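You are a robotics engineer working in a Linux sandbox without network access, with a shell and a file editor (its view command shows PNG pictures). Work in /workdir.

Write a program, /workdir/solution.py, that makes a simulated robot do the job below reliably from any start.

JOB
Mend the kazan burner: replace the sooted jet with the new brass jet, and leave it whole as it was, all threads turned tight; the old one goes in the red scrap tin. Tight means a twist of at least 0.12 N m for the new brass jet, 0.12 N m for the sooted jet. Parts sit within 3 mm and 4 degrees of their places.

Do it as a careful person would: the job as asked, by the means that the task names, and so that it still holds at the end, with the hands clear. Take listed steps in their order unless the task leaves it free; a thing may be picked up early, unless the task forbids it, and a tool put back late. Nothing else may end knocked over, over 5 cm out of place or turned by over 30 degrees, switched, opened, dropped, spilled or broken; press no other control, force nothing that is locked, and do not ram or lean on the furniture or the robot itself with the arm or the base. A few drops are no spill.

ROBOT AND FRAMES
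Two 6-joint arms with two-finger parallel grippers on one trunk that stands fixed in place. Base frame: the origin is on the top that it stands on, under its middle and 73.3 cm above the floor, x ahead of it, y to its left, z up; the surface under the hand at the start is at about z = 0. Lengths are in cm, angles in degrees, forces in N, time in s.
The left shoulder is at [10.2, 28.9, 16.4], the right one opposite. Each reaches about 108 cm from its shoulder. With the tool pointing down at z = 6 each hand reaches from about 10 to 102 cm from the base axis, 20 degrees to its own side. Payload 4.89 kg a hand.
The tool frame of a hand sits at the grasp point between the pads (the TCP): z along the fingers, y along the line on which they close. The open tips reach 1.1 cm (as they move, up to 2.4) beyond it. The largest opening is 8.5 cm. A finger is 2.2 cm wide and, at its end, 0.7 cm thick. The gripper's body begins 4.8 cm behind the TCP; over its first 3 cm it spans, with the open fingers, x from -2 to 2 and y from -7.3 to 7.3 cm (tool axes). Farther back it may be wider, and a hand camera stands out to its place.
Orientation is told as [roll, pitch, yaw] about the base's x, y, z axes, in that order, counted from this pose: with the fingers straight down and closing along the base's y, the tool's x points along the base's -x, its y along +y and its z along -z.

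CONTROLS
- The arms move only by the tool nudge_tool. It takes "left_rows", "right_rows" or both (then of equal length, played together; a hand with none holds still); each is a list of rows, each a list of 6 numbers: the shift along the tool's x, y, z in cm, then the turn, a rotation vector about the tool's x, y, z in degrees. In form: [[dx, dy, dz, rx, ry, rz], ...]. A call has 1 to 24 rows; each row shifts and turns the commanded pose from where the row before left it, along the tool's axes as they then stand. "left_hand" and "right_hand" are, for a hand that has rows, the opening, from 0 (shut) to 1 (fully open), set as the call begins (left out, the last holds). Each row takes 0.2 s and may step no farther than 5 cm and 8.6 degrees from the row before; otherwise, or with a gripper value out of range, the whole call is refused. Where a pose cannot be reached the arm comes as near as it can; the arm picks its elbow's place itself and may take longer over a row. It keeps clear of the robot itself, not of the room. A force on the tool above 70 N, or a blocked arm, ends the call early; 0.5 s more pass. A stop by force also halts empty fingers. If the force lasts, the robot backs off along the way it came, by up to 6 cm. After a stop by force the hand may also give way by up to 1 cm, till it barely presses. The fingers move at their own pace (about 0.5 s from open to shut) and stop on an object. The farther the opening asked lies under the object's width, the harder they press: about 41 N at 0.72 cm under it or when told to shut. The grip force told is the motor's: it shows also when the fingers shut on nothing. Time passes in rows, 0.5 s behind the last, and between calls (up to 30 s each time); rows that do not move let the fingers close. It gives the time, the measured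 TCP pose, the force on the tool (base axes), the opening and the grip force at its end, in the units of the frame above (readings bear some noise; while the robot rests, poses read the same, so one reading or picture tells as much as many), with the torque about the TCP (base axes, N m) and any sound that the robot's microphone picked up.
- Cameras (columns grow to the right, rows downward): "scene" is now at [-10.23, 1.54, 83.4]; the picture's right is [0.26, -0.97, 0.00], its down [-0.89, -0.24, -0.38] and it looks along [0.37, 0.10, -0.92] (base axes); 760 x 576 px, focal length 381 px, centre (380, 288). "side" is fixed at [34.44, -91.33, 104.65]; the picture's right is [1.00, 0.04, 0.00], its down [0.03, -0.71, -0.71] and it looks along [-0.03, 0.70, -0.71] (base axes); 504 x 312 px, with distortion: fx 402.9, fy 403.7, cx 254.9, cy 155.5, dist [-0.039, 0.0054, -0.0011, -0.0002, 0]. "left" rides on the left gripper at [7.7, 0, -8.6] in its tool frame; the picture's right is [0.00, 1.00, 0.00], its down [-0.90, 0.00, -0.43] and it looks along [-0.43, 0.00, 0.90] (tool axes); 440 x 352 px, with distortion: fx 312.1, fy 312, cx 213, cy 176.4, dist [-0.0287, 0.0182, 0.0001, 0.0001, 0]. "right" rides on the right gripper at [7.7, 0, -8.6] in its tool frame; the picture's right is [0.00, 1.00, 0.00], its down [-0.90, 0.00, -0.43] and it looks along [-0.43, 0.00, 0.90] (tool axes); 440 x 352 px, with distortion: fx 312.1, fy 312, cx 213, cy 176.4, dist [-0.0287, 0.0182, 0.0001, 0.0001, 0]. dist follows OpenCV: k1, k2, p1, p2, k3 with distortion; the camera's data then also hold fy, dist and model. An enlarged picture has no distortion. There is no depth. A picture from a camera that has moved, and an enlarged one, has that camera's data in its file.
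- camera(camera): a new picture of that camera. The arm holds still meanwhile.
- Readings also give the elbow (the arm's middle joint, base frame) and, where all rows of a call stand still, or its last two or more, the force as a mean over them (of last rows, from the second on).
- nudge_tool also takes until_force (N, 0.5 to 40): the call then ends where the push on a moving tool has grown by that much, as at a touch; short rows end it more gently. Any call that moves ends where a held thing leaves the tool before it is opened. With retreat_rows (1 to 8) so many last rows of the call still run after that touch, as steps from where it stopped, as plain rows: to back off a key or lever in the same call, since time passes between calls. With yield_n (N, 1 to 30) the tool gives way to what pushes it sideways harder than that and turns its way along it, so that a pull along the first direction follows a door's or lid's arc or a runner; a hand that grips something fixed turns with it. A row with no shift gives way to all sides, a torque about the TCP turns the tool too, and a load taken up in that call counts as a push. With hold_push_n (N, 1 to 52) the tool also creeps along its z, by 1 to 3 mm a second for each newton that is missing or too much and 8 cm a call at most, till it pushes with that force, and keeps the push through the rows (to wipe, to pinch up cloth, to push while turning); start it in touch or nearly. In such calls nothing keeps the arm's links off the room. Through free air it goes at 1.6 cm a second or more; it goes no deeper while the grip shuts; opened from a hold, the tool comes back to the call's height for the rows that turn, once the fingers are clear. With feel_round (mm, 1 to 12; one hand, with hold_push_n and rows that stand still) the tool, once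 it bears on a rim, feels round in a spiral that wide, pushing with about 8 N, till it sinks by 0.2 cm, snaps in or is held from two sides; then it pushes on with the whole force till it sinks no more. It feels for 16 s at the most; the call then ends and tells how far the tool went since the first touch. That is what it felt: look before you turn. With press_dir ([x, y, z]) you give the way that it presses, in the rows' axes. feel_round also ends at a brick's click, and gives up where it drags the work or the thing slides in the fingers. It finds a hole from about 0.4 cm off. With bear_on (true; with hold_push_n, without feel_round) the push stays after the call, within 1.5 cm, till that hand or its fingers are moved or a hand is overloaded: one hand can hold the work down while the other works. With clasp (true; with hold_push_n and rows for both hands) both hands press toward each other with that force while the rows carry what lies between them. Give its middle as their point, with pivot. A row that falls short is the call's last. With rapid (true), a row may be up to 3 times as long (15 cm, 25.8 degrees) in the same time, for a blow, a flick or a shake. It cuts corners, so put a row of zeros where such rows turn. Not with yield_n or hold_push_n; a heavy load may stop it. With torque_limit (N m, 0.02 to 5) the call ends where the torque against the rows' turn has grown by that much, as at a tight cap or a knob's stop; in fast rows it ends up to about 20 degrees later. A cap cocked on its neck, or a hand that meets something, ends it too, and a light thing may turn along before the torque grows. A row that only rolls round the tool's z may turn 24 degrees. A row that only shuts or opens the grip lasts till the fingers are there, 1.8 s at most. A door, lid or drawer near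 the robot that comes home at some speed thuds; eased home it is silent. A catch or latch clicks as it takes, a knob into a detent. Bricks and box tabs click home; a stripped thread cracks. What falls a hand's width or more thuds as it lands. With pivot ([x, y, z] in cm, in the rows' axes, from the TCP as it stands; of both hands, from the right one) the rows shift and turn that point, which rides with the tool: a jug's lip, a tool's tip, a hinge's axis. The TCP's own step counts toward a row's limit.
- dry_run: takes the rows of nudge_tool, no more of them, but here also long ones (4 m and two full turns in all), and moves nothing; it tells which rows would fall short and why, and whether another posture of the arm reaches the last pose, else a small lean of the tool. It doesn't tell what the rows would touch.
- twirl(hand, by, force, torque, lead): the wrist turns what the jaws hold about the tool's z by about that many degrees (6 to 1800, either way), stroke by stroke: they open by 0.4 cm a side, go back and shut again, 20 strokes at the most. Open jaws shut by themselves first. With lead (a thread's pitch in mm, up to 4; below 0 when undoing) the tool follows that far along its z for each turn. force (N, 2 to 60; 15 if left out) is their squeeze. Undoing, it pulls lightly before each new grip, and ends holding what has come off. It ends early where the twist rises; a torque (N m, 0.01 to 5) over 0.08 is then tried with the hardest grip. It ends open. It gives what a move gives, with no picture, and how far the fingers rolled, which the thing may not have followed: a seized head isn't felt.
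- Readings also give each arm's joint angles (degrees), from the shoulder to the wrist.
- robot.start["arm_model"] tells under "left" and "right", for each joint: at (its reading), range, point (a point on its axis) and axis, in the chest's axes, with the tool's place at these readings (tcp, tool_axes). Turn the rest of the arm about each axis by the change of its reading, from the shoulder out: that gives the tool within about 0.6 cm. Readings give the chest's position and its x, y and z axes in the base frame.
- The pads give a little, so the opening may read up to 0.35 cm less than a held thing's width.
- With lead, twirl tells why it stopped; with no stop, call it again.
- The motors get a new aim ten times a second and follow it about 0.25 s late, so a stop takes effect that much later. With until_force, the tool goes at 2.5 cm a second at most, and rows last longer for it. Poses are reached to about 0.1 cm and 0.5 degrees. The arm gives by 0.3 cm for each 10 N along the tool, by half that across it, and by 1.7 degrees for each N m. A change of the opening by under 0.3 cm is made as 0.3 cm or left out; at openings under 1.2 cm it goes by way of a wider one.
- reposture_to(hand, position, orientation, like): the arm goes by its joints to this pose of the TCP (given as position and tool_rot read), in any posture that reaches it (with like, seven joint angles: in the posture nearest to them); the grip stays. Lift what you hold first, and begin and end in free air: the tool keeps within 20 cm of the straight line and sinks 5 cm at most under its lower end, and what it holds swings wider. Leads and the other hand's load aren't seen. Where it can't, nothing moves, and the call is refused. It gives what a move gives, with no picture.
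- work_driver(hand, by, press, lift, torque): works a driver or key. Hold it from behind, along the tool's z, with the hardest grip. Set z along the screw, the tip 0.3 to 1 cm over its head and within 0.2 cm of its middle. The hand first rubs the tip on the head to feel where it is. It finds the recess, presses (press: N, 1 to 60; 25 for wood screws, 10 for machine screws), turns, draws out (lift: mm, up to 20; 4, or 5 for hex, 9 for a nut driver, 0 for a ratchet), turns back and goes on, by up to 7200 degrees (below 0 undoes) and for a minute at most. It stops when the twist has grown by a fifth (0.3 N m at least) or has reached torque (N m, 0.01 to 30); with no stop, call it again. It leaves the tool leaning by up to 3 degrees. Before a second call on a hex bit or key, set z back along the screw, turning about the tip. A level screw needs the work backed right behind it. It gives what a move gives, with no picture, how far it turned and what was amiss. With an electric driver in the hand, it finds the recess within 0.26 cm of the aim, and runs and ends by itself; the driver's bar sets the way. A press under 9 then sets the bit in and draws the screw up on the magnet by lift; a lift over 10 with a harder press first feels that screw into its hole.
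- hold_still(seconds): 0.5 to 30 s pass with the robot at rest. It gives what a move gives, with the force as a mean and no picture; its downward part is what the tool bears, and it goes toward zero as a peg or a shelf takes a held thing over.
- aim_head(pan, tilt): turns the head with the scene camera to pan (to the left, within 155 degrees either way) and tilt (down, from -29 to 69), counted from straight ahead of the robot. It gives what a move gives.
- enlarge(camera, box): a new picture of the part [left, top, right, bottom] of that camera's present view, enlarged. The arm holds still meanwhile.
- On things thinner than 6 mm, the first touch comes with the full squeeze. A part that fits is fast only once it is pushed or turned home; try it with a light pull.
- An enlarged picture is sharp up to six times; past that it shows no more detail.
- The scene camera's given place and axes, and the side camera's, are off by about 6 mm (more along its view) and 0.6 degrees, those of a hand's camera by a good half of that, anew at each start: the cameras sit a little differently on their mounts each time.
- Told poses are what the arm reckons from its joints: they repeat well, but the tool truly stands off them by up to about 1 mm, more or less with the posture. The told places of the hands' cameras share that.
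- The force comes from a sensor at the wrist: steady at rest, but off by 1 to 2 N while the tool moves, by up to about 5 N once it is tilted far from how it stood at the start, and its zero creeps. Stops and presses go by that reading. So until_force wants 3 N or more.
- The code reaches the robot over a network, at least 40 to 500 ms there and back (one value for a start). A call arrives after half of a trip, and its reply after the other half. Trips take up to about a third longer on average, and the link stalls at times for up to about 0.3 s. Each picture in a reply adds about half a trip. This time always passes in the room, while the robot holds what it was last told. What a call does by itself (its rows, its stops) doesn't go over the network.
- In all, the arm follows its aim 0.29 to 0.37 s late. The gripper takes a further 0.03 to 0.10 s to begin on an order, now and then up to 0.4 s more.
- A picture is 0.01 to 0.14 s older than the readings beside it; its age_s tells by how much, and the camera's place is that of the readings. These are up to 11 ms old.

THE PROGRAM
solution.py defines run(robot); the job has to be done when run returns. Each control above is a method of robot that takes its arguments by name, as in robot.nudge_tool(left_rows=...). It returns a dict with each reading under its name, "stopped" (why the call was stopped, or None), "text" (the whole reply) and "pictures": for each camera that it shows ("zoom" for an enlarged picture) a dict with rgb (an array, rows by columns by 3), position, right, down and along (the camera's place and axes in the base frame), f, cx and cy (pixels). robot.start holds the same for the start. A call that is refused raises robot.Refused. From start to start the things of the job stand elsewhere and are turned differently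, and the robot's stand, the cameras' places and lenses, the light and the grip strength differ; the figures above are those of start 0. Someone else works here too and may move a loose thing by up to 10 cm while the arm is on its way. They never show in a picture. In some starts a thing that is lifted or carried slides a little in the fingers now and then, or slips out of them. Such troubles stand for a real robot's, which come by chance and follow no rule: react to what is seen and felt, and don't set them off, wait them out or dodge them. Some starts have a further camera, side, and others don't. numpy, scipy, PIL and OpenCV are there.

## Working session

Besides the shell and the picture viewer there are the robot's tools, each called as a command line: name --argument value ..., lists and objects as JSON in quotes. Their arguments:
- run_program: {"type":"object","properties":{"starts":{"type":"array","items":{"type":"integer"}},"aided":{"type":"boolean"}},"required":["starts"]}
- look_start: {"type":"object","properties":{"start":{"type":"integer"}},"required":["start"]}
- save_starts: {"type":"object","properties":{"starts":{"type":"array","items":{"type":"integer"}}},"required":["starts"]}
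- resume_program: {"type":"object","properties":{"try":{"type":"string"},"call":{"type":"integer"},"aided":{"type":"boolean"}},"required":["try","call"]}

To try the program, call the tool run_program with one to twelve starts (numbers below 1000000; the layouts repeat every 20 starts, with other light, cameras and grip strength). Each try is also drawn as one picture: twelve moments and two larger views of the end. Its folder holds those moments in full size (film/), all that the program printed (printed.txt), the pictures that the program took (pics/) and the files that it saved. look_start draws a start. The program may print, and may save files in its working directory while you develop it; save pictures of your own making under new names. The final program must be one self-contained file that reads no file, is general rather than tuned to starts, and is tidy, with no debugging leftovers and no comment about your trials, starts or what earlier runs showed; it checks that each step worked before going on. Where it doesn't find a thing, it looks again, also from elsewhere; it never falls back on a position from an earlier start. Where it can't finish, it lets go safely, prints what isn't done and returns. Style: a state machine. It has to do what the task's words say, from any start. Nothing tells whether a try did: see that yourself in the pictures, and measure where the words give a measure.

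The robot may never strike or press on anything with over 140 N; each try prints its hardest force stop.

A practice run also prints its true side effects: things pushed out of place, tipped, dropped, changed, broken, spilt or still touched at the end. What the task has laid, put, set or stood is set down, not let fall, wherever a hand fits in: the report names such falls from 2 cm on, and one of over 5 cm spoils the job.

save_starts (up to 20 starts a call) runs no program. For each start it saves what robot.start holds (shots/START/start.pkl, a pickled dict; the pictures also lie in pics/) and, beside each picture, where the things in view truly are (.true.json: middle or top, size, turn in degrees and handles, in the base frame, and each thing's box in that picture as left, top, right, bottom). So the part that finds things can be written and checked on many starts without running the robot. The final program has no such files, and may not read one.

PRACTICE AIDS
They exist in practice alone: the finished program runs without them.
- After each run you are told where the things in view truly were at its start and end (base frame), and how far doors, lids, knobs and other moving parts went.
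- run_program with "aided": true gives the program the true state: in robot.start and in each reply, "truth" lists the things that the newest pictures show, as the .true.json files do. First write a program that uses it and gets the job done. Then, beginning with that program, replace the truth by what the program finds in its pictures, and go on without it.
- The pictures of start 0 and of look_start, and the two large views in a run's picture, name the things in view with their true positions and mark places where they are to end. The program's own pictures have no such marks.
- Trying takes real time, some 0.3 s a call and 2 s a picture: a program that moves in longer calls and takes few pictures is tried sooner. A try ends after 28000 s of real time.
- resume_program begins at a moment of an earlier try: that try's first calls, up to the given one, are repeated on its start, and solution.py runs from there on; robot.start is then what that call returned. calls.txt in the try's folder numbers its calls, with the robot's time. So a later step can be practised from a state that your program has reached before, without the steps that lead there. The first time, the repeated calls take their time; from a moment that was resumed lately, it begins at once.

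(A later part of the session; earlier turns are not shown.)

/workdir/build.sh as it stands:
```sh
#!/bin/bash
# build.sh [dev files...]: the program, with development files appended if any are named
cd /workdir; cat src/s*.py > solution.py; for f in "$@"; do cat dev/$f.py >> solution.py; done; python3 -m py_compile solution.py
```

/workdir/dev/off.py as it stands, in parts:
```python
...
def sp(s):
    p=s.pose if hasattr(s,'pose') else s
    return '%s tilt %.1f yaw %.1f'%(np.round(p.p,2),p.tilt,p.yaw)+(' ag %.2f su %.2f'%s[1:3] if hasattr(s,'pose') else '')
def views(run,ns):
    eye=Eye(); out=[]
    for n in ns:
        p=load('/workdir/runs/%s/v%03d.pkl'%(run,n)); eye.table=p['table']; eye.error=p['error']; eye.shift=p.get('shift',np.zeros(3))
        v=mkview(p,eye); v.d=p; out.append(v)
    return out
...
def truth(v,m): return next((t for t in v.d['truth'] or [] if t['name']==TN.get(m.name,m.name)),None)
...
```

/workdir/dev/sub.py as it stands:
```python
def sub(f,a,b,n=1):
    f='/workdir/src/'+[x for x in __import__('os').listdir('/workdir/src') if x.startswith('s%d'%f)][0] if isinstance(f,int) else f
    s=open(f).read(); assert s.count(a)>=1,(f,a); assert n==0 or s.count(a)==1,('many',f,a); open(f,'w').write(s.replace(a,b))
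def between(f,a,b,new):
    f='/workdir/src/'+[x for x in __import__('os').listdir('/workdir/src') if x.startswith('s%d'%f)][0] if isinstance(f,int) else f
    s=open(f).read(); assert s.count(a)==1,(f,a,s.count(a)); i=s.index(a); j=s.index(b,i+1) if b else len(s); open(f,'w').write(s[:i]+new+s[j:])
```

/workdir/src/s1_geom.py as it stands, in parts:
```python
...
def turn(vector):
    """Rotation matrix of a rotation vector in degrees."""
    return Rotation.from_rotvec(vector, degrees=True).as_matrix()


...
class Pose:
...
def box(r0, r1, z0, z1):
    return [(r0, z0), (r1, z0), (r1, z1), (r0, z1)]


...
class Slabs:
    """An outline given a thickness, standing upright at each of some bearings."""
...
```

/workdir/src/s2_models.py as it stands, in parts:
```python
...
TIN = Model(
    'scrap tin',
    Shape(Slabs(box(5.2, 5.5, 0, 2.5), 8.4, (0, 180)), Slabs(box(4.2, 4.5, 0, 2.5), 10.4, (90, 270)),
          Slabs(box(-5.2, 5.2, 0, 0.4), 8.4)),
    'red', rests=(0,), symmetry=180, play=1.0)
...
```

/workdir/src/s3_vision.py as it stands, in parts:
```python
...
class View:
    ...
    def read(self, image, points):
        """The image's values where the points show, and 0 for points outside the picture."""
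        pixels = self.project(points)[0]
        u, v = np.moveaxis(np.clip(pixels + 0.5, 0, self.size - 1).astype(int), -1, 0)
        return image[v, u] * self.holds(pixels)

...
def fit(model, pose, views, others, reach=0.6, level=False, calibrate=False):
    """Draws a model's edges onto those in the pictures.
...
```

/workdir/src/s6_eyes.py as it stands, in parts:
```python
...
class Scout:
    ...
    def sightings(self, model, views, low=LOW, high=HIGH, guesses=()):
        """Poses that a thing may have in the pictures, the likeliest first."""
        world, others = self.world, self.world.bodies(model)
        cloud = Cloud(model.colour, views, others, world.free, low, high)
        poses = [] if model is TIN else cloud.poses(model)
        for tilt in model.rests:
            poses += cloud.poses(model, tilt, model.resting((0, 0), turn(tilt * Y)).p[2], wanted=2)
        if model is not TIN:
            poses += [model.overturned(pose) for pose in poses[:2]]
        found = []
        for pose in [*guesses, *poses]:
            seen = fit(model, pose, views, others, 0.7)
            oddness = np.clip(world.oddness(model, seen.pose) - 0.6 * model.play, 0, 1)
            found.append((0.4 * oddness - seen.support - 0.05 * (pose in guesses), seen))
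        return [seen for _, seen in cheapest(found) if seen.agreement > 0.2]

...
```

View /workdir/tmp/a.png

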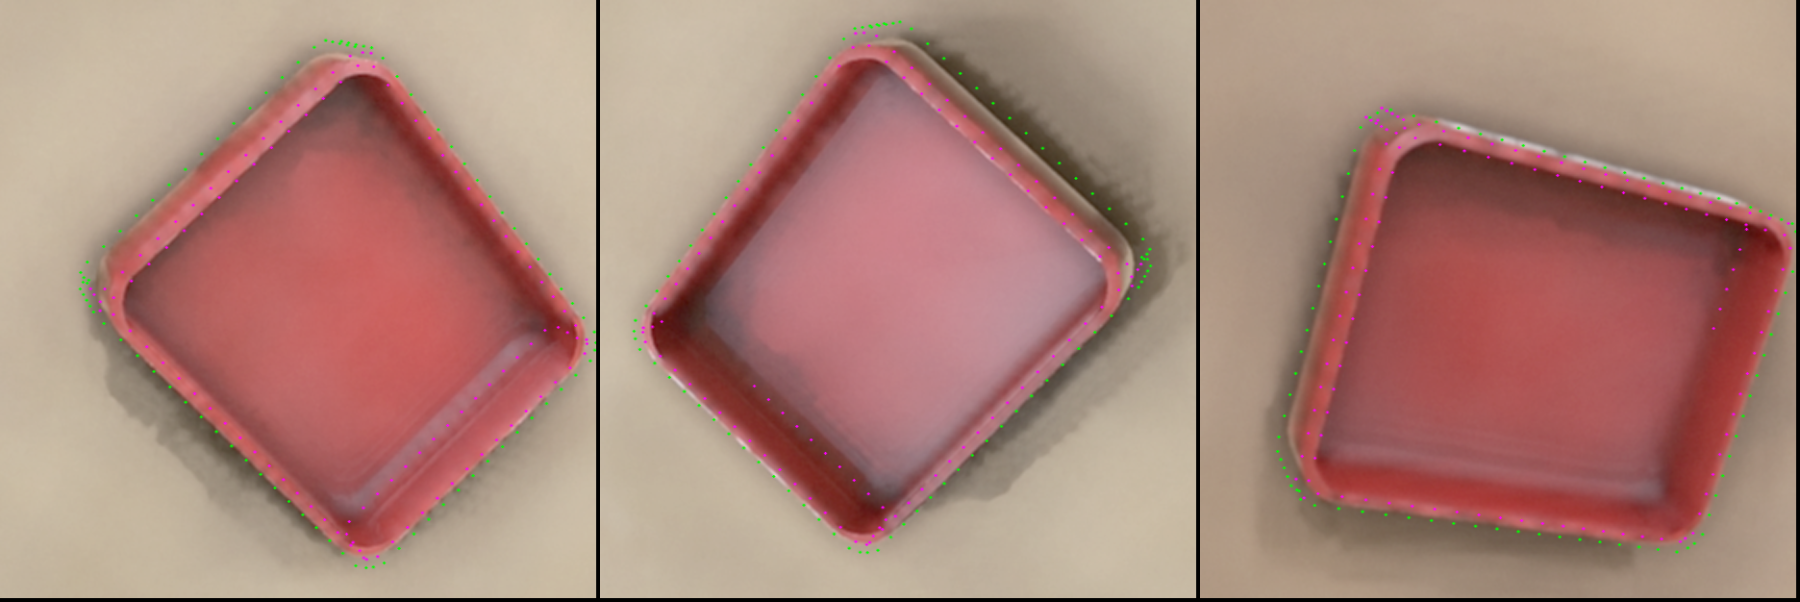

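```bash
cd /workdir && python3 - <<'EOF'
exec(open('/workdir/dev/sub.py').read())
between(2,"Slabs(box(5.2, 5.5, 0, 2.5), 8.4","    'red'",'''Slabs(box(5.15, 5.42, 0.5, 2.5), 7.6, (0, 180)), Slabs(box(4.15, 4.42, 0.5, 2.5), 9.6, (90, 270)),
          Slabs(box(-5, 5, 0, 0.4), 8)),
''')
sub(6,"found.append((0.4 * oddness - seen.support - 0.05 * (pose in guesses), seen))","found.append((0.8 * oddness - seen.agreement - seen.support - 0.08 * (pose in guesses), seen))")
EOF
cat > tmp/a.py <<'EOF'
exec(open('dev/off.py').read())
for run,n,b in (('021_start0',22,(.05,.11)),('021_start0',27,(.05,.11)),('021_start4',20,(.1,-.18)),('021_start4',25,(.1,-.18))):
    vs=views(run,[n,n+1]); t=truth(vs[0],TIN); pose=Pose((t['centre'][0]+b[0],t['centre'][1]+b[1],0),turn(t['yaw']*Z))
    print(sp(pose),sp(fit(TIN,pose,vs,[],.7)))
EOF
python3 tmp/a.py; ./build.sh hook
cat > dev/sum.sh <<'EOF'
#!/bin/bash
# short digest of the logs of a run: only what is not routine
for d in /workdir/runs/$1_start*; do echo "== $(basename $d) $(tail -1 $d/log.txt | cut -c1-60)"; grep -n -E "base |lost|blocked|short|False|dropped|divert|search|Traceback|Error|sound|give_up" $d/log.txt | cut -c1-190; done
EOF
chmod +x dev/sum.sh
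```

```text
[ 28.25 -11.39   0.  ] tilt 0.0 yaw 38.0 [ 28.24 -11.39  -0.11] tilt 0.8 yaw 37.6 ag 0.67 su 0.63
[ 28.25 -11.39   0.  ] tilt 0.0 yaw 38.0 [ 28.33 -11.46  -0.09] tilt 2.8 yaw 37.9 ag 0.63 su 0.59
[20.5  -8.08  0.  ] tilt 0.0 yaw -86.0 [20.5  -8.08 -0.11] tilt 1.2 yaw -85.6 ag 0.65 su 0.56
[20.5  -8.08  0.  ] tilt 0.0 yaw -86.0 [20.51 -8.05 -0.03] tilt 2.5 yaw -85.7 ag 0.60 su 0.57
```

run_program --starts '[1,2,3,4,5,6,7,9]' --aided true

```text
start 1: the program ran to its end; ended at 824 s after 413 calls; force stops 0; side effects: none; picture: runs/025_start1/film.png
truly, at the start (base frame, cm): burner head middle [37.0, 15.0, 6.9], turned -90.0 degrees; brass flame ring middle [37.0, 15.0, 10.9], turned -90.0 degrees; flame cap middle [37.0, 15.0, 11.8], turned -90.0 degrees; kazan support ring middle [37.0, 15.0, 13.5], turned -90.0 degrees; new brass jet middle [25.0, 0.0, 1.2], turned -105.0 degrees; gorelka scrap top [29.0, -15.0, 0.4], turned -90.0 degrees; leaflet middle [60.0, -19.1, 13.3], turned -84.0 degrees; red scrap tin middle [29.0, -15.0, 1.3], turned -90.0 degrees
truly, at the end (base frame, cm): burner head middle [37.0, 15.0, 6.9], turned -96.0 degrees; brass flame ring middle [37.0, 15.0, 10.9], turned 156.0 degrees; flame cap middle [37.1, 15.0, 11.8], turned -91.0 degrees; kazan support ring middle [37.0, 14.9, 13.5], turned -90.0 degrees; new brass jet middle [37.0, 15.0, 6.1], turned 138.0 degrees; sooted jet middle [29.0, -15.0, 1.9], turned -73.0 degrees; gorelka scrap top [29.0, -15.0, 0.4], turned -90.0 degrees; red scrap tin middle [29.0, -15.0, 1.3], turned -90.0 degrees; leaflet middle [60.0, -19.1, 13.3], turned -84.0 degrees
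The burner is whole again with the new jet tight, and the old jet is in the tin.

start 2: the program ran to its end; ended at 925 s after 554 calls; force stops 0; side effects: none; picture: runs/025_start2/film.png
truly, at the start (base frame, cm): burner head middle [37.0, 15.0, 6.9], turned -90.0 degrees; brass flame ring middle [37.0, 15.0, 10.9], turned -90.0 degrees; flame cap middle [37.0, 15.0, 11.8], turned -90.0 degrees; kazan support ring middle [37.0, 15.0, 13.5], turned -90.0 degrees; new brass jet middle [27.5, -3.7, 1.2], turned 153.0 degrees; gorelka scrap top [29.0, -15.0, 0.4], turned -90.0 degrees; leaflet middle [65.1, 1.1, 13.3], turned -93.0 degrees
truly, at the end (base frame, cm): burner head middle [52.0, 42.3, 3.9], turned -96.0 degrees; brass flame ring middle [8.1, -18.0, 0.9], turned -90.0 degrees; flame cap middle [44.0, -6.2, 0.7], turned -90.0 degrees; kazan support ring middle [36.0, 65.9, 1.7], turned -89.0 degrees; new brass jet middle [27.0, -8.2, 1.2], turned -52.0 degrees; sooted jet middle [37.0, 15.0, 6.1], turned -90.0 degrees; gorelka scrap top [29.0, -15.0, 0.4], turned -90.0 degrees; red scrap tin middle [29.0, -15.0, 1.3], turned -90.0 degrees; leaflet middle [65.1, 1.1, 13.3], turned -93.0 degrees
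Stopped (no way to move the sooted jet). Not done: the new jet is not tight on the burner; the old jet is not in the tin; the burner head is not in its place; the flame ring is not in its place; the flame cap is not in its place; the support ring is not in its place.

start 3: the program ran to its end; ended at 306 s after 207 calls; force stops 0; side effects: none; picture: runs/025_start3/film.png
truly, at the start (base frame, cm): burner head middle [37.0, 5.0, 6.9], turned -90.0 degrees; brass flame ring middle [37.0, 5.0, 10.9], turned -90.0 degrees; flame cap middle [37.0, 5.0, 11.8], turned -90.0 degrees; kazan support ring middle [37.0, 5.0, 13.5], turned -90.0 degrees; new brass jet middle [24.5, -27.3, 1.2], turned -119.0 degrees; gorelka scrap top [20.4, -3.8, 0.4], turned 74.0 degrees; leaflet middle [62.7, -10.7, 13.3], turned -99.0 degrees
truly, at the end (base frame, cm): burner head middle [37.0, 5.0, 6.9], turned -90.0 degrees; brass flame ring middle [37.0, 5.0, 10.9], turned -90.0 degrees; flame cap middle [37.0, 5.0, 11.8], turned -90.0 degrees; kazan support ring middle [37.0, 5.0, 13.5], turned -90.0 degrees; new brass jet middle [32.1, -20.0, 1.2], turned 147.0 degrees; gorelka scrap top [20.4, -3.8, 0.4], turned 74.0 degrees; leaflet middle [62.7, -10.7, 13.3], turned -99.0 degrees; red scrap tin middle [20.4, -3.8, 1.3], turned 74.0 degrees
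Stopped (new brass jet: no success with "the table"). Not done: the new jet is not tight on the burner; the old jet is not in the tin.

start 4: the program ran to its end; ended at 862 s after 393 calls; force stops 0; side effects: none; picture: runs/025_start4/film.png
truly, at the start (base frame, cm): burner head middle [37.0, 5.0, 6.9], turned -90.0 degrees; brass flame ring middle [37.0, 5.0, 10.9], turned -90.0 degrees; flame cap middle [37.0, 5.0, 11.8], turned -90.0 degrees; kazan support ring middle [37.0, 5.0, 13.5], turned -90.0 degrees; new brass jet middle [39.5, -9.8, 1.2], turned 104.0 degrees; gorelka scrap top [20.4, -7.9, 0.4], turned -86.0 degrees; leaflet middle [63.5, -15.4, 13.3], turned -97.0 degrees
truly, at the end (base frame, cm): burner head middle [37.0, 5.0, 6.9], turned -90.0 degrees; brass flame ring middle [37.0, 4.9, 10.9], turned -93.0 degrees; flame cap middle [37.0, 5.1, 11.8], turned -90.0 degrees; kazan support ring middle [37.1, 5.0, 13.5], turned -90.0 degrees; new brass jet middle [37.0, 5.0, 6.1], turned -142.0 degrees; sooted jet middle [20.4, -8.0, 1.9], turned -61.0 degrees; gorelka scrap top [20.4, -7.9, 0.4], turned -86.0 degrees; red scrap tin middle [20.4, -7.9, 1.3], turned -86.0 degrees
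The burner is whole again with the new jet tight, and the old jet is in the tin.

start 5: the program ran to its end; ended at 374 s after 207 calls; force stops 0; side effects: none; picture: runs/025_start5/film.png
truly, at the start (base frame, cm): burner head middle [37.0, 15.0, 6.9], turned -90.0 degrees; brass flame ring middle [37.0, 15.0, 10.9], turned -90.0 degrees; flame cap middle [37.0, 15.0, 11.8], turned -90.0 degrees; kazan support ring middle [37.0, 15.0, 13.5], turned -90.0 degrees; new brass jet middle [13.4, 4.7, 1.2], turned 82.0 degrees; gorelka scrap top [30.4, -10.1, 0.4], turned 175.0 degrees; leaflet middle [64.3, -15.6, 13.3], turned -85.0 degrees; red scrap tin middle [30.4, -10.1, 1.3], turned 175.0 degrees
truly, at the end (base frame, cm): burner head middle [37.0, 15.0, 6.9], turned -90.0 degrees; brass flame ring middle [37.0, 15.0, 10.9], turned -90.0 degrees; flame cap middle [37.0, 15.0, 11.8], turned -90.0 degrees; kazan support ring middle [37.0, 15.0, 13.5], turned -90.0 degrees; new brass jet middle [16.1, 1.9, 1.2], turned -9.0 degrees; gorelka scrap top [30.4, -10.1, 0.4], turned 175.0 degrees; red scrap tin middle [30.4, -10.1, 1.3], turned 175.0 degrees
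Stopped (new brass jet: no success with "the table"). Not done: the new jet is not tight on the burner; the old jet is not in the tin.

start 6: the program ran to its end; ended at 1719 s after 395 calls; force stops 1, the hardest at 70 N; side effects: none; picture: runs/025_start6/film.png
truly, at the start (base frame, cm): burner head middle [32.0, 10.0, 6.9], turned -90.0 degrees; brass flame ring middle [32.0, 10.0, 10.9], turned -90.0 degrees; flame cap middle [32.0, 10.0, 11.8], turned -90.0 degrees; kazan support ring middle [32.0, 10.0, 13.5], turned -90.0 degrees; new brass jet middle [30.3, -8.5, 1.2], turned 135.0 degrees; gorelka scrap top [16.0, -14.0, 0.4], turned -15.0 degrees; leaflet middle [59.1, -21.8, 13.3], turned -88.0 degrees
truly, at the end (base frame, cm): burner head middle [42.0, 35.9, 3.9], turned -88.0 degrees; brass flame ring middle [35.9, -16.0, 0.9], turned -90.0 degrees; flame cap middle [59.9, 49.9, 0.7], turned -91.0 degrees; kazan support ring middle [33.9, 60.0, 1.7], turned -90.0 degrees; new brass jet middle [58.0, 20.0, 1.5], turned 75.0 degrees; gorelka scrap top [16.0, -14.0, 0.4], turned -15.0 degrees; red scrap tin middle [16.0, -14.0, 1.3], turned -15.0 degrees
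Stopped (sooted jet: no success with "loosen"). Not done: the new jet is not tight on the burner; the old jet is not in the tin; the burner head is not in its place; the flame ring is not in its place; the flame cap is not in its place; the support ring is not in its place.

start 7: the program ran to its end; ended at 96 s after 56 calls; force stops 0; side effects: none; picture: runs/025_start7/film.png
truly, at the start (base frame, cm): burner head middle [32.0, 10.0, 6.9], turned -90.0 degrees; brass flame ring middle [32.0, 10.0, 10.9], turned -90.0 degrees; flame cap middle [32.0, 10.0, 11.8], turned -90.0 degrees; kazan support ring middle [32.0, 10.0, 13.5], turned -90.0 degrees; new brass jet middle [33.5, -21.9, 1.2], turned -52.0 degrees; gorelka scrap top [30.7, -10.4, 0.4], turned -97.0 degrees; leaflet middle [48.8, -22.5, 13.3], turned -87.0 degrees; red scrap tin middle [30.7, -10.4, 1.3], turned -97.0 degrees
truly, at the end (base frame, cm): burner head middle [32.0, 10.0, 6.9], turned -90.0 degrees; brass flame ring middle [32.0, 10.0, 10.9], turned -90.0 degrees; flame cap middle [32.0, 10.0, 11.8], turned -90.0 degrees; kazan support ring middle [32.0, 10.0, 13.5], turned -90.0 degrees; new brass jet middle [33.5, -21.9, 1.2], turned -52.0 degrees; gorelka scrap top [30.7, -10.4, 0.4], turned -97.0 degrees; leaflet middle [48.8, -22.5, 13.3], turned -87.0 degrees; red scrap tin middle [30.7, -10.4, 1.3], turned -97.0 degrees
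Stopped (no way to move the new brass jet). Not done: the new jet is not tight on the burner; the old jet is not in the tin.

start 9: the program ran to its end; ended at 883 s after 431 calls; force stops 1, the hardest at 70 N; side effects: none; picture: runs/025_start9/film.png
truly, at the start (base frame, cm): burner head middle [32.0, 10.0, 6.9], turned -90.0 degrees; brass flame ring middle [32.0, 10.0, 10.9], turned -90.0 degrees; flame cap middle [32.0, 10.0, 11.8], turned -90.0 degrees; kazan support ring middle [32.0, 10.0, 13.5], turned -90.0 degrees; new brass jet middle [9.5, -3.7, 1.2], turned 35.0 degrees; sooted jet middle [32.0, 10.0, 6.1], turned -90.0 degrees; gorelka scrap top [22.2, -9.8, 0.4], turned 55.0 degrees; leaflet middle [56.6, -15.7, 13.3], turned -86.0 degrees; red scrap tin middle [22.2, -9.8, 1.3], turned 55.0 degrees
truly, at the end (base frame, cm): burner head middle [32.0, 10.0, 6.9], turned 145.0 degrees; brass flame ring middle [32.0, 10.0, 10.9], turned -89.0 degrees; flame cap middle [32.0, 10.0, 11.8], turned -89.0 degrees; kazan support ring middle [32.0, 9.9, 13.5], turned -90.0 degrees; new brass jet middle [32.0, 10.0, 6.1], turned -167.0 degrees; sooted jet middle [22.2, -9.8, 1.9], turned -89.0 degrees; gorelka scrap top [22.2, -9.8, 0.4], turned 55.0 degrees; red scrap tin middle [22.2, -9.8, 1.3], turned 55.0 degrees; leaflet middle [56.6, -15.7, 13.3], turned -86.0 degrees
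The burner is whole again with the new jet tight, and the old jet is in the tin.
```

```bash
cd /workdir && dev/sum.sh 025 | cut -c1-170 | head -70
```

```text
== 025_start1   824 finish      sooted jet     its seat  cpu0.0  
2:        short (52.19 6.17 49.54) l25.4 s0 want (43.35 -14.04 50.94) l25.5 s0 [20.7 41.6  0.   4.4 22.1 81.1 19.1]
3:        short (52.08 6.24 49.75) l25.4 s0 want (52.19 6.17 51.54) l25.4 s0 [20.7 42.5  0.   2.1 20.8 81.  19. ]
4:        short (51.91 6.11 49.81) l25.4 s0 want (43.35 -14.04 50.94) l25.5 s0 [20.8 42.9  0.   1.2 20.2 80.9 19.2]
5:        short (51.89 6.10 50.02) l24.9 s0 want (51.91 6.11 51.81) l25.4 s0 [20.9 42.4  0.   1.7 20.8 80.9 19.2]
6:        base (36.87 15.14 -0.00) t0.0 y-90 eye (0.27 0.11 -0.35) (0.03 0.07 -0.01)
87:        stop lost (50.06 18.43 11.17) l0.3 s-0 w 0.0 F [ 0.5 -0.4  0.6] Tz -0.02 
89:  612 dropped     flame ring     its seat  cpu0.0  
92:  639 search      flame ring     its seat  cpu2.6  
== 025_start2         short (32.95 -20.59 22.31) l21.3 s-165 want (32.97 -
2:        short (51.82 5.81 49.62) l25.5 s0 want (43.30 -13.87 51.01) l25.5 s0 [21.2 43.1  0.   1.1 20.2 81.  19.3]
3:        short (51.79 5.93 49.81) l25.4 s0 want (51.82 5.81 51.62) l25.5 s0 [21.  42.1  0.   2.7 21.1 80.9 19.1]
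4:        short (51.61 5.68 49.88) l25.3 s0 want (43.30 -13.87 51.01) l25.5 s0 [21.3 42.8  0.   1.1 20.3 80.8 19.4]
5:        short (51.58 5.81 50.05) l25.2 s0 want (51.61 5.68 51.88) l25.3 s0 [21.2 42.7  0.   1.2 20.3 80.7 19.4]
6:        base (36.95 14.92 0.00) t0.0 y-90 eye (-0.42 -0.08 0.43) (0.30 -0.13 0.02)
21:        stop lost (18.35 -0.51 4.73) l0.3 s-54 w 0.0 F [-0.1 -0.4  0.4] Tz -0.01 
23:  141 dropped     new brass jet  the table cpu0.0  
27:  170 search      new brass jet  the table cpu2.9  
32:        seen v22-23 new brass jet False None err  true t90 
35:  241 search      new brass jet  the table cpu2.7  
40:        stop lost (41.41 8.41 17.21) l0.1 s-90 w 0.0 F [ 0.2 -0.1  0.6] Tz 0.0 
42:  271 dropped     support ring   the table cpu0.0  
45:  297 search      support ring   the table cpu2.7  
46:        seen v36-37 sooted jet False None err  true t0 
48:        seen v41-43 sooted jet False (53.15 1.92 10.73) t89.6 y54 ag 0.32 su 0.32 err  true t0 
49:        seen v44-47 sooted jet False (61.75 23.13 15.76) t8.5 y37 ag 0.35 su 0.33 err  true t0 
50:  368 search      sooted jet     the table cpu5.3  
51:        short (51.88 5.79 49.61) l25.4 s-0 want (43.30 -13.87 51.01) l25.5 s0 [21.2 43.1  0.   1.1 20.3 81.1 19.2]
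52:        short (51.82 5.91 49.78) l25.2 s-0 want (51.88 5.79 51.61) l25.4 s-0 [21.1 42.9  0.   1.1 20.4 81.1 19.1]
53:        short (51.67 5.72 49.88) l25.2 s0 want (43.30 -13.87 51.01) l25.5 s0 [21.3 42.8  0.   1.2 20.4 80.8 19.7]
54:        short (51.55 5.72 50.04) l25.1 s0 want (51.67 5.72 51.88) l25.2 s0 [21.3 42.7  0.   1.1 20.4 80.8 19.8]
55:        seen v55-54 sooted jet False None err  true t0 
56:        seen v55-59 sooted jet False None err  true t0 
57:        seen v60-59 sooted jet False None err  true t0 
58:  440 search      sooted jet     the table cpu4.8  
59:        seen v63-65 sooted jet False (53.39 -1.41 9.62) t107.7 y-105 ag 0.26 su 0.24 err  true t0 
60:        seen v66-69 sooted jet False (63.20 20.59 13.16) t77.2 y86 ag 0.41 su 0.39 err  true t0 rival t103 su 0.34
61:  499 search      sooted jet     the table cpu5.2  
62:        short (51.89 5.82 49.65) l25.1 s-0 want (43.30 -13.87 51.01) l25.5 s0 [21.2 42.9  0.   1.4 20.7 81.2 19.1]
63:        short (51.82 5.95 49.83) l25.1 s-0 want (51.89 5.82 51.65) l25.1 s-0 [21.1 42.9  0.   1.1 20.4 81.2 19. ]
64:        short (51.67 5.69 49.88) l25.0 s-0 want (43.30 -13.87 51.01) l25.5 s0 [21.4 42.8  0.   1.1 20.6 81.1 19.2]
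65:        short (51.64 5.75 50.02) l24.8 s-0 want (51.67 5.69 51.88) l25.0 s-0 [21.3 42.7  0.   1.2 20.6 81.  19.2]
67:  579 search      sooted jet     the table cpu6.3  
105:        seen v100-105 sooted jet False (7.03 -2.26 21.60) t95.8 y127 ag 0.37 su 0.37 err  true t0 rival t45 su 0.26
109:  912 search      sooted jet     the tin   cpu5.7  
113:        short (32.95 -20.59 22.31) l21.3 s-165 want (32.97 -20.60 38.00) l21.3 s-165 [  59.9   37.6    0.    55.8   76.2  102.8 -103.5]
== 025_start3   301 locate      new brass jet  the table cpu1.2  
2:        short (51.86 5.76 49.71) l25.2 s0 want (43.20 -13.91 51.03) l25.5 s0 [21.2 42.8  0.   1.6 20.7 80.9 19.7]
3:        short (51.81 5.92 49.82) l25.2 s0 want (51.86 5.76 51.71) l25.2 s0 [21.1 42.4  0.   2.2 20.9 80.9 19.5]
4:        short (51.68 5.67 49.89) l25.2 s0 want (43.20 -13.91 51.03) l25.5 s0 [21.3 42.8  0.   1.2 20.5 80.8 19.8]
5:        short (51.51 5.71 50.08) l25.1 s0 want (51.68 5.67 51.89) l25.2 s0 [21.3 42.6  0.   1.2 20.4 80.8 19.8]
6:        base (36.94 4.96 0.00) t0.0 y-90 eye (0.31 -0.02 0.03) (0.19 0.06 0.01)
== 025_start4   862 finish      sooted jet     its seat  cpu0.0  
2:        short (51.81 5.77 49.76) l25.0 s0 want (43.21 -13.86 51.03) l25.5 s0 [21.3 42.6  0.   1.9 21.  81.1 19.6]
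3:        short (51.72 5.89 49.86) l25.1 s0 want (51.81 5.77 51.76) l25.0 s0 [21.2 42.4  0.   2.  20.8 81.2 19.5]
4:        short (51.61 5.68 49.97) l25.0 s0 want (43.21 -13.86 51.03) l25.5 s0 [21.4 42.7  0.   1.1 20.5 81.  19.7]
5:        short (51.48 5.71 50.12) l24.8 s0 want (51.61 5.68 51.97) l25.0 s0 [21.4 42.6  0.   1.1 20.5 80.9 19.7]
6:        base (37.03 4.81 0.00) t0.0 y-90 eye (-0.11 0.04 0.28) (0.14 -0.09 -0.01)
== 025_start5   369 locate      new brass jet  the table cpu1.3  
2:        short (52.05 6.41 49.72) l25.5 s-0 want (43.28 -14.08 51.01) l25.5 s-0 [20.6 42.8  0.   1.6 20.3 81.3 18.4]
3:        short (51.95 6.50 49.84) l25.6 s-0 want (52.05 6.41 51.72) l25.5 s-0 [20.6 42.9  0.   1.1 19.9 81.2 18.3]
4:        short (51.87 6.29 49.95) l25.2 s0 want (43.28 -14.08 51.01) l25.5 s-0 [20.8 42.2  0.   2.3 20.8 81.2 19.1]
5:        short (51.77 6.27 50.03) l25.2 s0 want (51.87 6.29 51.95) l25.2 s0 [20.8 41.8  0.   3.  21.1 81.1 19.1]
6:        base (36.94 15.06 0.00) t0.0 y-90 eye (0.35 0.07 0.62) (-0.14 0.14 -0.02)
== 025_start6  1715 locate      scrap tin      loosen    cpu0.8  
2:        short (51.77 5.67 49.70) l25.3 s0 want (43.18 -14.03 51.04) l25.5 s0 [21.3 43.   0.   1.1 20.4 80.9 19.4]
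3:        short (51.67 5.67 49.90) l25.0 s-0 want (51.77 5.67 51.70) l25.3 s0 [21.4 42.3  0.   2.1 21.1 81.  19.5]
4:        short (51.54 5.49 49.96) l24.9 s-0 want (43.18 -14.03 51.04) l25.5 s0 [21.5 42.5  0.   1.6 20.9 80.9 19.6]
5:        short (51.54 5.49 50.04) l24.8 s-0 want (51.54 5.49 51.96) l24.9 s-0 [21.5 42.7  0.   1.1 20.7 80.8 19.6]
6:        base (32.11 10.04 0.00) t0.0 y-90 eye (0.05 -0.12 0.20) (0.08 0.03 -0.01)
```

```bash
cd /workdir && for s in 3 5; do echo == $s; grep -v unreach runs/025_start$s/log.txt | grep -E "seen|plan|grasp|stop" | head -16 | cut -c1-175; done; echo == 7; cut -c1-175 runs/025_start7/log.txt
```

```text
== 3
        seen v9-10 scrap tin True (20.24 -3.90 0.21) t4.4 y73 ag 0.56 su 0.57 err (-0.05 -0.05 -0.05) true t0 
        seen v11-12 new brass jet True (25.18 -25.96 1.34) t91.2 y-123 ag 0.95 su 0.87 err (-0.04 -0.03 -0.01) true t90 rival t26 su 0.60
   74 plan        new brass jet  the table cpu1.1 lean 90 pick (24.80 -26.95 2.82) l4.0 s-119 place (28.81 -20.74 1.19) t90.0 y-123 
   86 grasp       new brass jet  the table cpu0.1  w 2.36 z 2.76
        stop touched (28.20 -21.60 2.76) l0.2 s-123 w 2.36 F [ 0.6 -0.4  0.8] Tz 0.02 
        seen v13-14 new brass jet True (28.11 -20.37 1.14) t91.2 y-123 ag 0.92 su 0.84 err (-0.00 -0.00 -0.01) true t90 rival t141 su 0.67
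  103 plan        new brass jet  the table cpu1.4 lean 90 pick (27.57 -21.18 2.82) l0.1 s-123 place (32.81 -18.74 1.19) t90.0 y-123 
  115 grasp       new brass jet  the table cpu0.1  w 2.33 z 2.90
        stop touched (32.19 -19.62 2.90) l0.1 s-123 w 2.33 F [ 0.3 -0.2  0.5] Tz 0.02 
        seen v15-16 new brass jet True (32.83 -18.71 1.34) t91.0 y-123 ag 0.96 su 0.87 err (0.02 -0.03 -0.01) true t90 rival t139 su 0.66
  132 plan        new brass jet  the table cpu1.2 lean 90 pick (32.29 -19.61 2.82) l0.0 s-123 place (32.81 -18.74 1.19) t90.0 y-123 
  144 grasp       new brass jet  the table cpu0.1  w 2.33 z 2.84
        stop touched (32.24 -19.57 2.82) l0.2 s-123 w 2.33 F [-0.6 -0.2  0.3] Tz 0.01 
        seen v17-18 new brass jet True (32.84 -18.71 1.23) t90.9 y-123 ag 0.95 su 0.88 err (0.03 0.01 -0.01) true t90 rival t14 su 0.68
  160 plan        new brass jet  the table cpu1.1 lean 90 pick (32.30 -19.57 2.82) l0.0 s-123 place (32.81 -18.74 1.19) t90.0 y-123 
  172 grasp       new brass jet  the table cpu0.1  w 2.33 z 2.91
== 5
        seen v9-10 scrap tin True (30.43 -10.34 -0.08) t2.4 y2 ag 0.46 su 0.45 err (0.02 -0.02 -0.05) true t0 
        seen v11-12 new brass jet True (13.24 3.33 1.29) t91.1 y82 ag 0.95 su 0.83 err (0.06 0.12 -0.01) true t90 rival t3 su 0.67
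   90 plan        new brass jet  the table cpu1.3 lean 90 pick (13.39 4.32 2.82) l0.1 s-98 place (15.79 0.51 1.19) t90.0 y82 
  107 grasp       new brass jet  the table cpu0.2  w 2.36 z 2.71
        stop touched (15.95 1.48 2.71) l0.4 s-98 w 2.36 F [-0.3 -0.3  1. ] Tz 0.01 
        seen v13-14 new brass jet True (16.17 0.42 1.25) t91.2 y82 ag 0.93 su 0.81 err (0.00 0.11 -0.01) true t90 rival t139 su 0.64
  128 plan        new brass jet  the table cpu1.5 lean 90 pick (16.33 1.41 2.82) l0.0 s-98 place (15.79 0.51 1.19) t90.0 y82 
  143 grasp       new brass jet  the table cpu0.1  w 2.32 z 2.88
        stop touched (15.93 1.46 2.88) l0.3 s-98 w 2.32 F [-0.9  0.2  0.4] Tz 0.0 
        seen v15-16 new brass jet True (15.81 0.49 1.18) t91.3 y82 ag 0.94 su 0.82 err (0.03 0.08 -0.01) true t90 rival t6 su 0.64
  162 plan        new brass jet  the table cpu1.5 lean 90 pick (15.95 1.48 2.82) l0.0 s-98 place (15.78 0.52 1.19) t90.0 y82 
  177 grasp       new brass jet  the table cpu0.1  w 2.32 z 2.91
        stop touched (15.86 1.44 2.90) l0.1 s-99 w 2.32 F [-0.3 -0.1  0.4] Tz 0.02 
        seen v17-18 new brass jet True (15.75 0.49 1.23) t91.1 y81 ag 0.94 su 0.82 err (-0.01 0.08 -0.01) true t90 rival t4 su 0.65
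  197 plan        new brass jet  the table cpu1.4 lean 90 pick (15.92 1.48 2.82) l0.0 s-99 place (15.76 0.52 1.19) t90.0 y81 
  211 grasp       new brass jet  the table cpu0.1  w 2.32 z 2.85
== 7
    9 make_room                            cpu0.0  
        short (51.73 5.53 49.63) l25.3 s0 want (43.22 -14.08 51.00) l25.6 s-0 [21.4 43.   0.   1.3 20.6 80.9 19.9]
        short (51.67 5.69 49.82) l25.3 s0 want (51.73 5.53 51.63) l25.3 s0 [21.3 42.9  0.   1.1 20.3 80.9 19.8]
        short (51.56 5.40 49.91) l24.9 s0 want (43.22 -14.08 51.00) l25.6 s-0 [21.6 42.3  0.   2.2 21.3 80.8 20. ]
        short (51.52 5.52 50.00) l24.9 s0 want (51.56 5.40 51.91) l24.9 s0 [21.5 41.9  0.   2.8 21.5 80.8 19.9]
        base (32.15 10.01 -0.00) t0.0 y-90 eye (0.02 -0.21 -0.43) (0.12 0.05 -0.02)
   57 survey                               cpu4.3  
        seen v9-10 scrap tin True (30.87 -10.38 0.07) t2.2 y-97 ag 0.60 su 0.58 err (0.17 -0.03 -0.05) true t0 
   71 locate      scrap tin                cpu0.6  
        seen v11-12 new brass jet True (32.70 -20.74 1.24) t90.7 y-52 ag 0.94 su 0.80 err (0.13 -0.03 -0.01) true t90 rival t5 su 0.66
   91 locate      new brass jet            cpu1.6  
```

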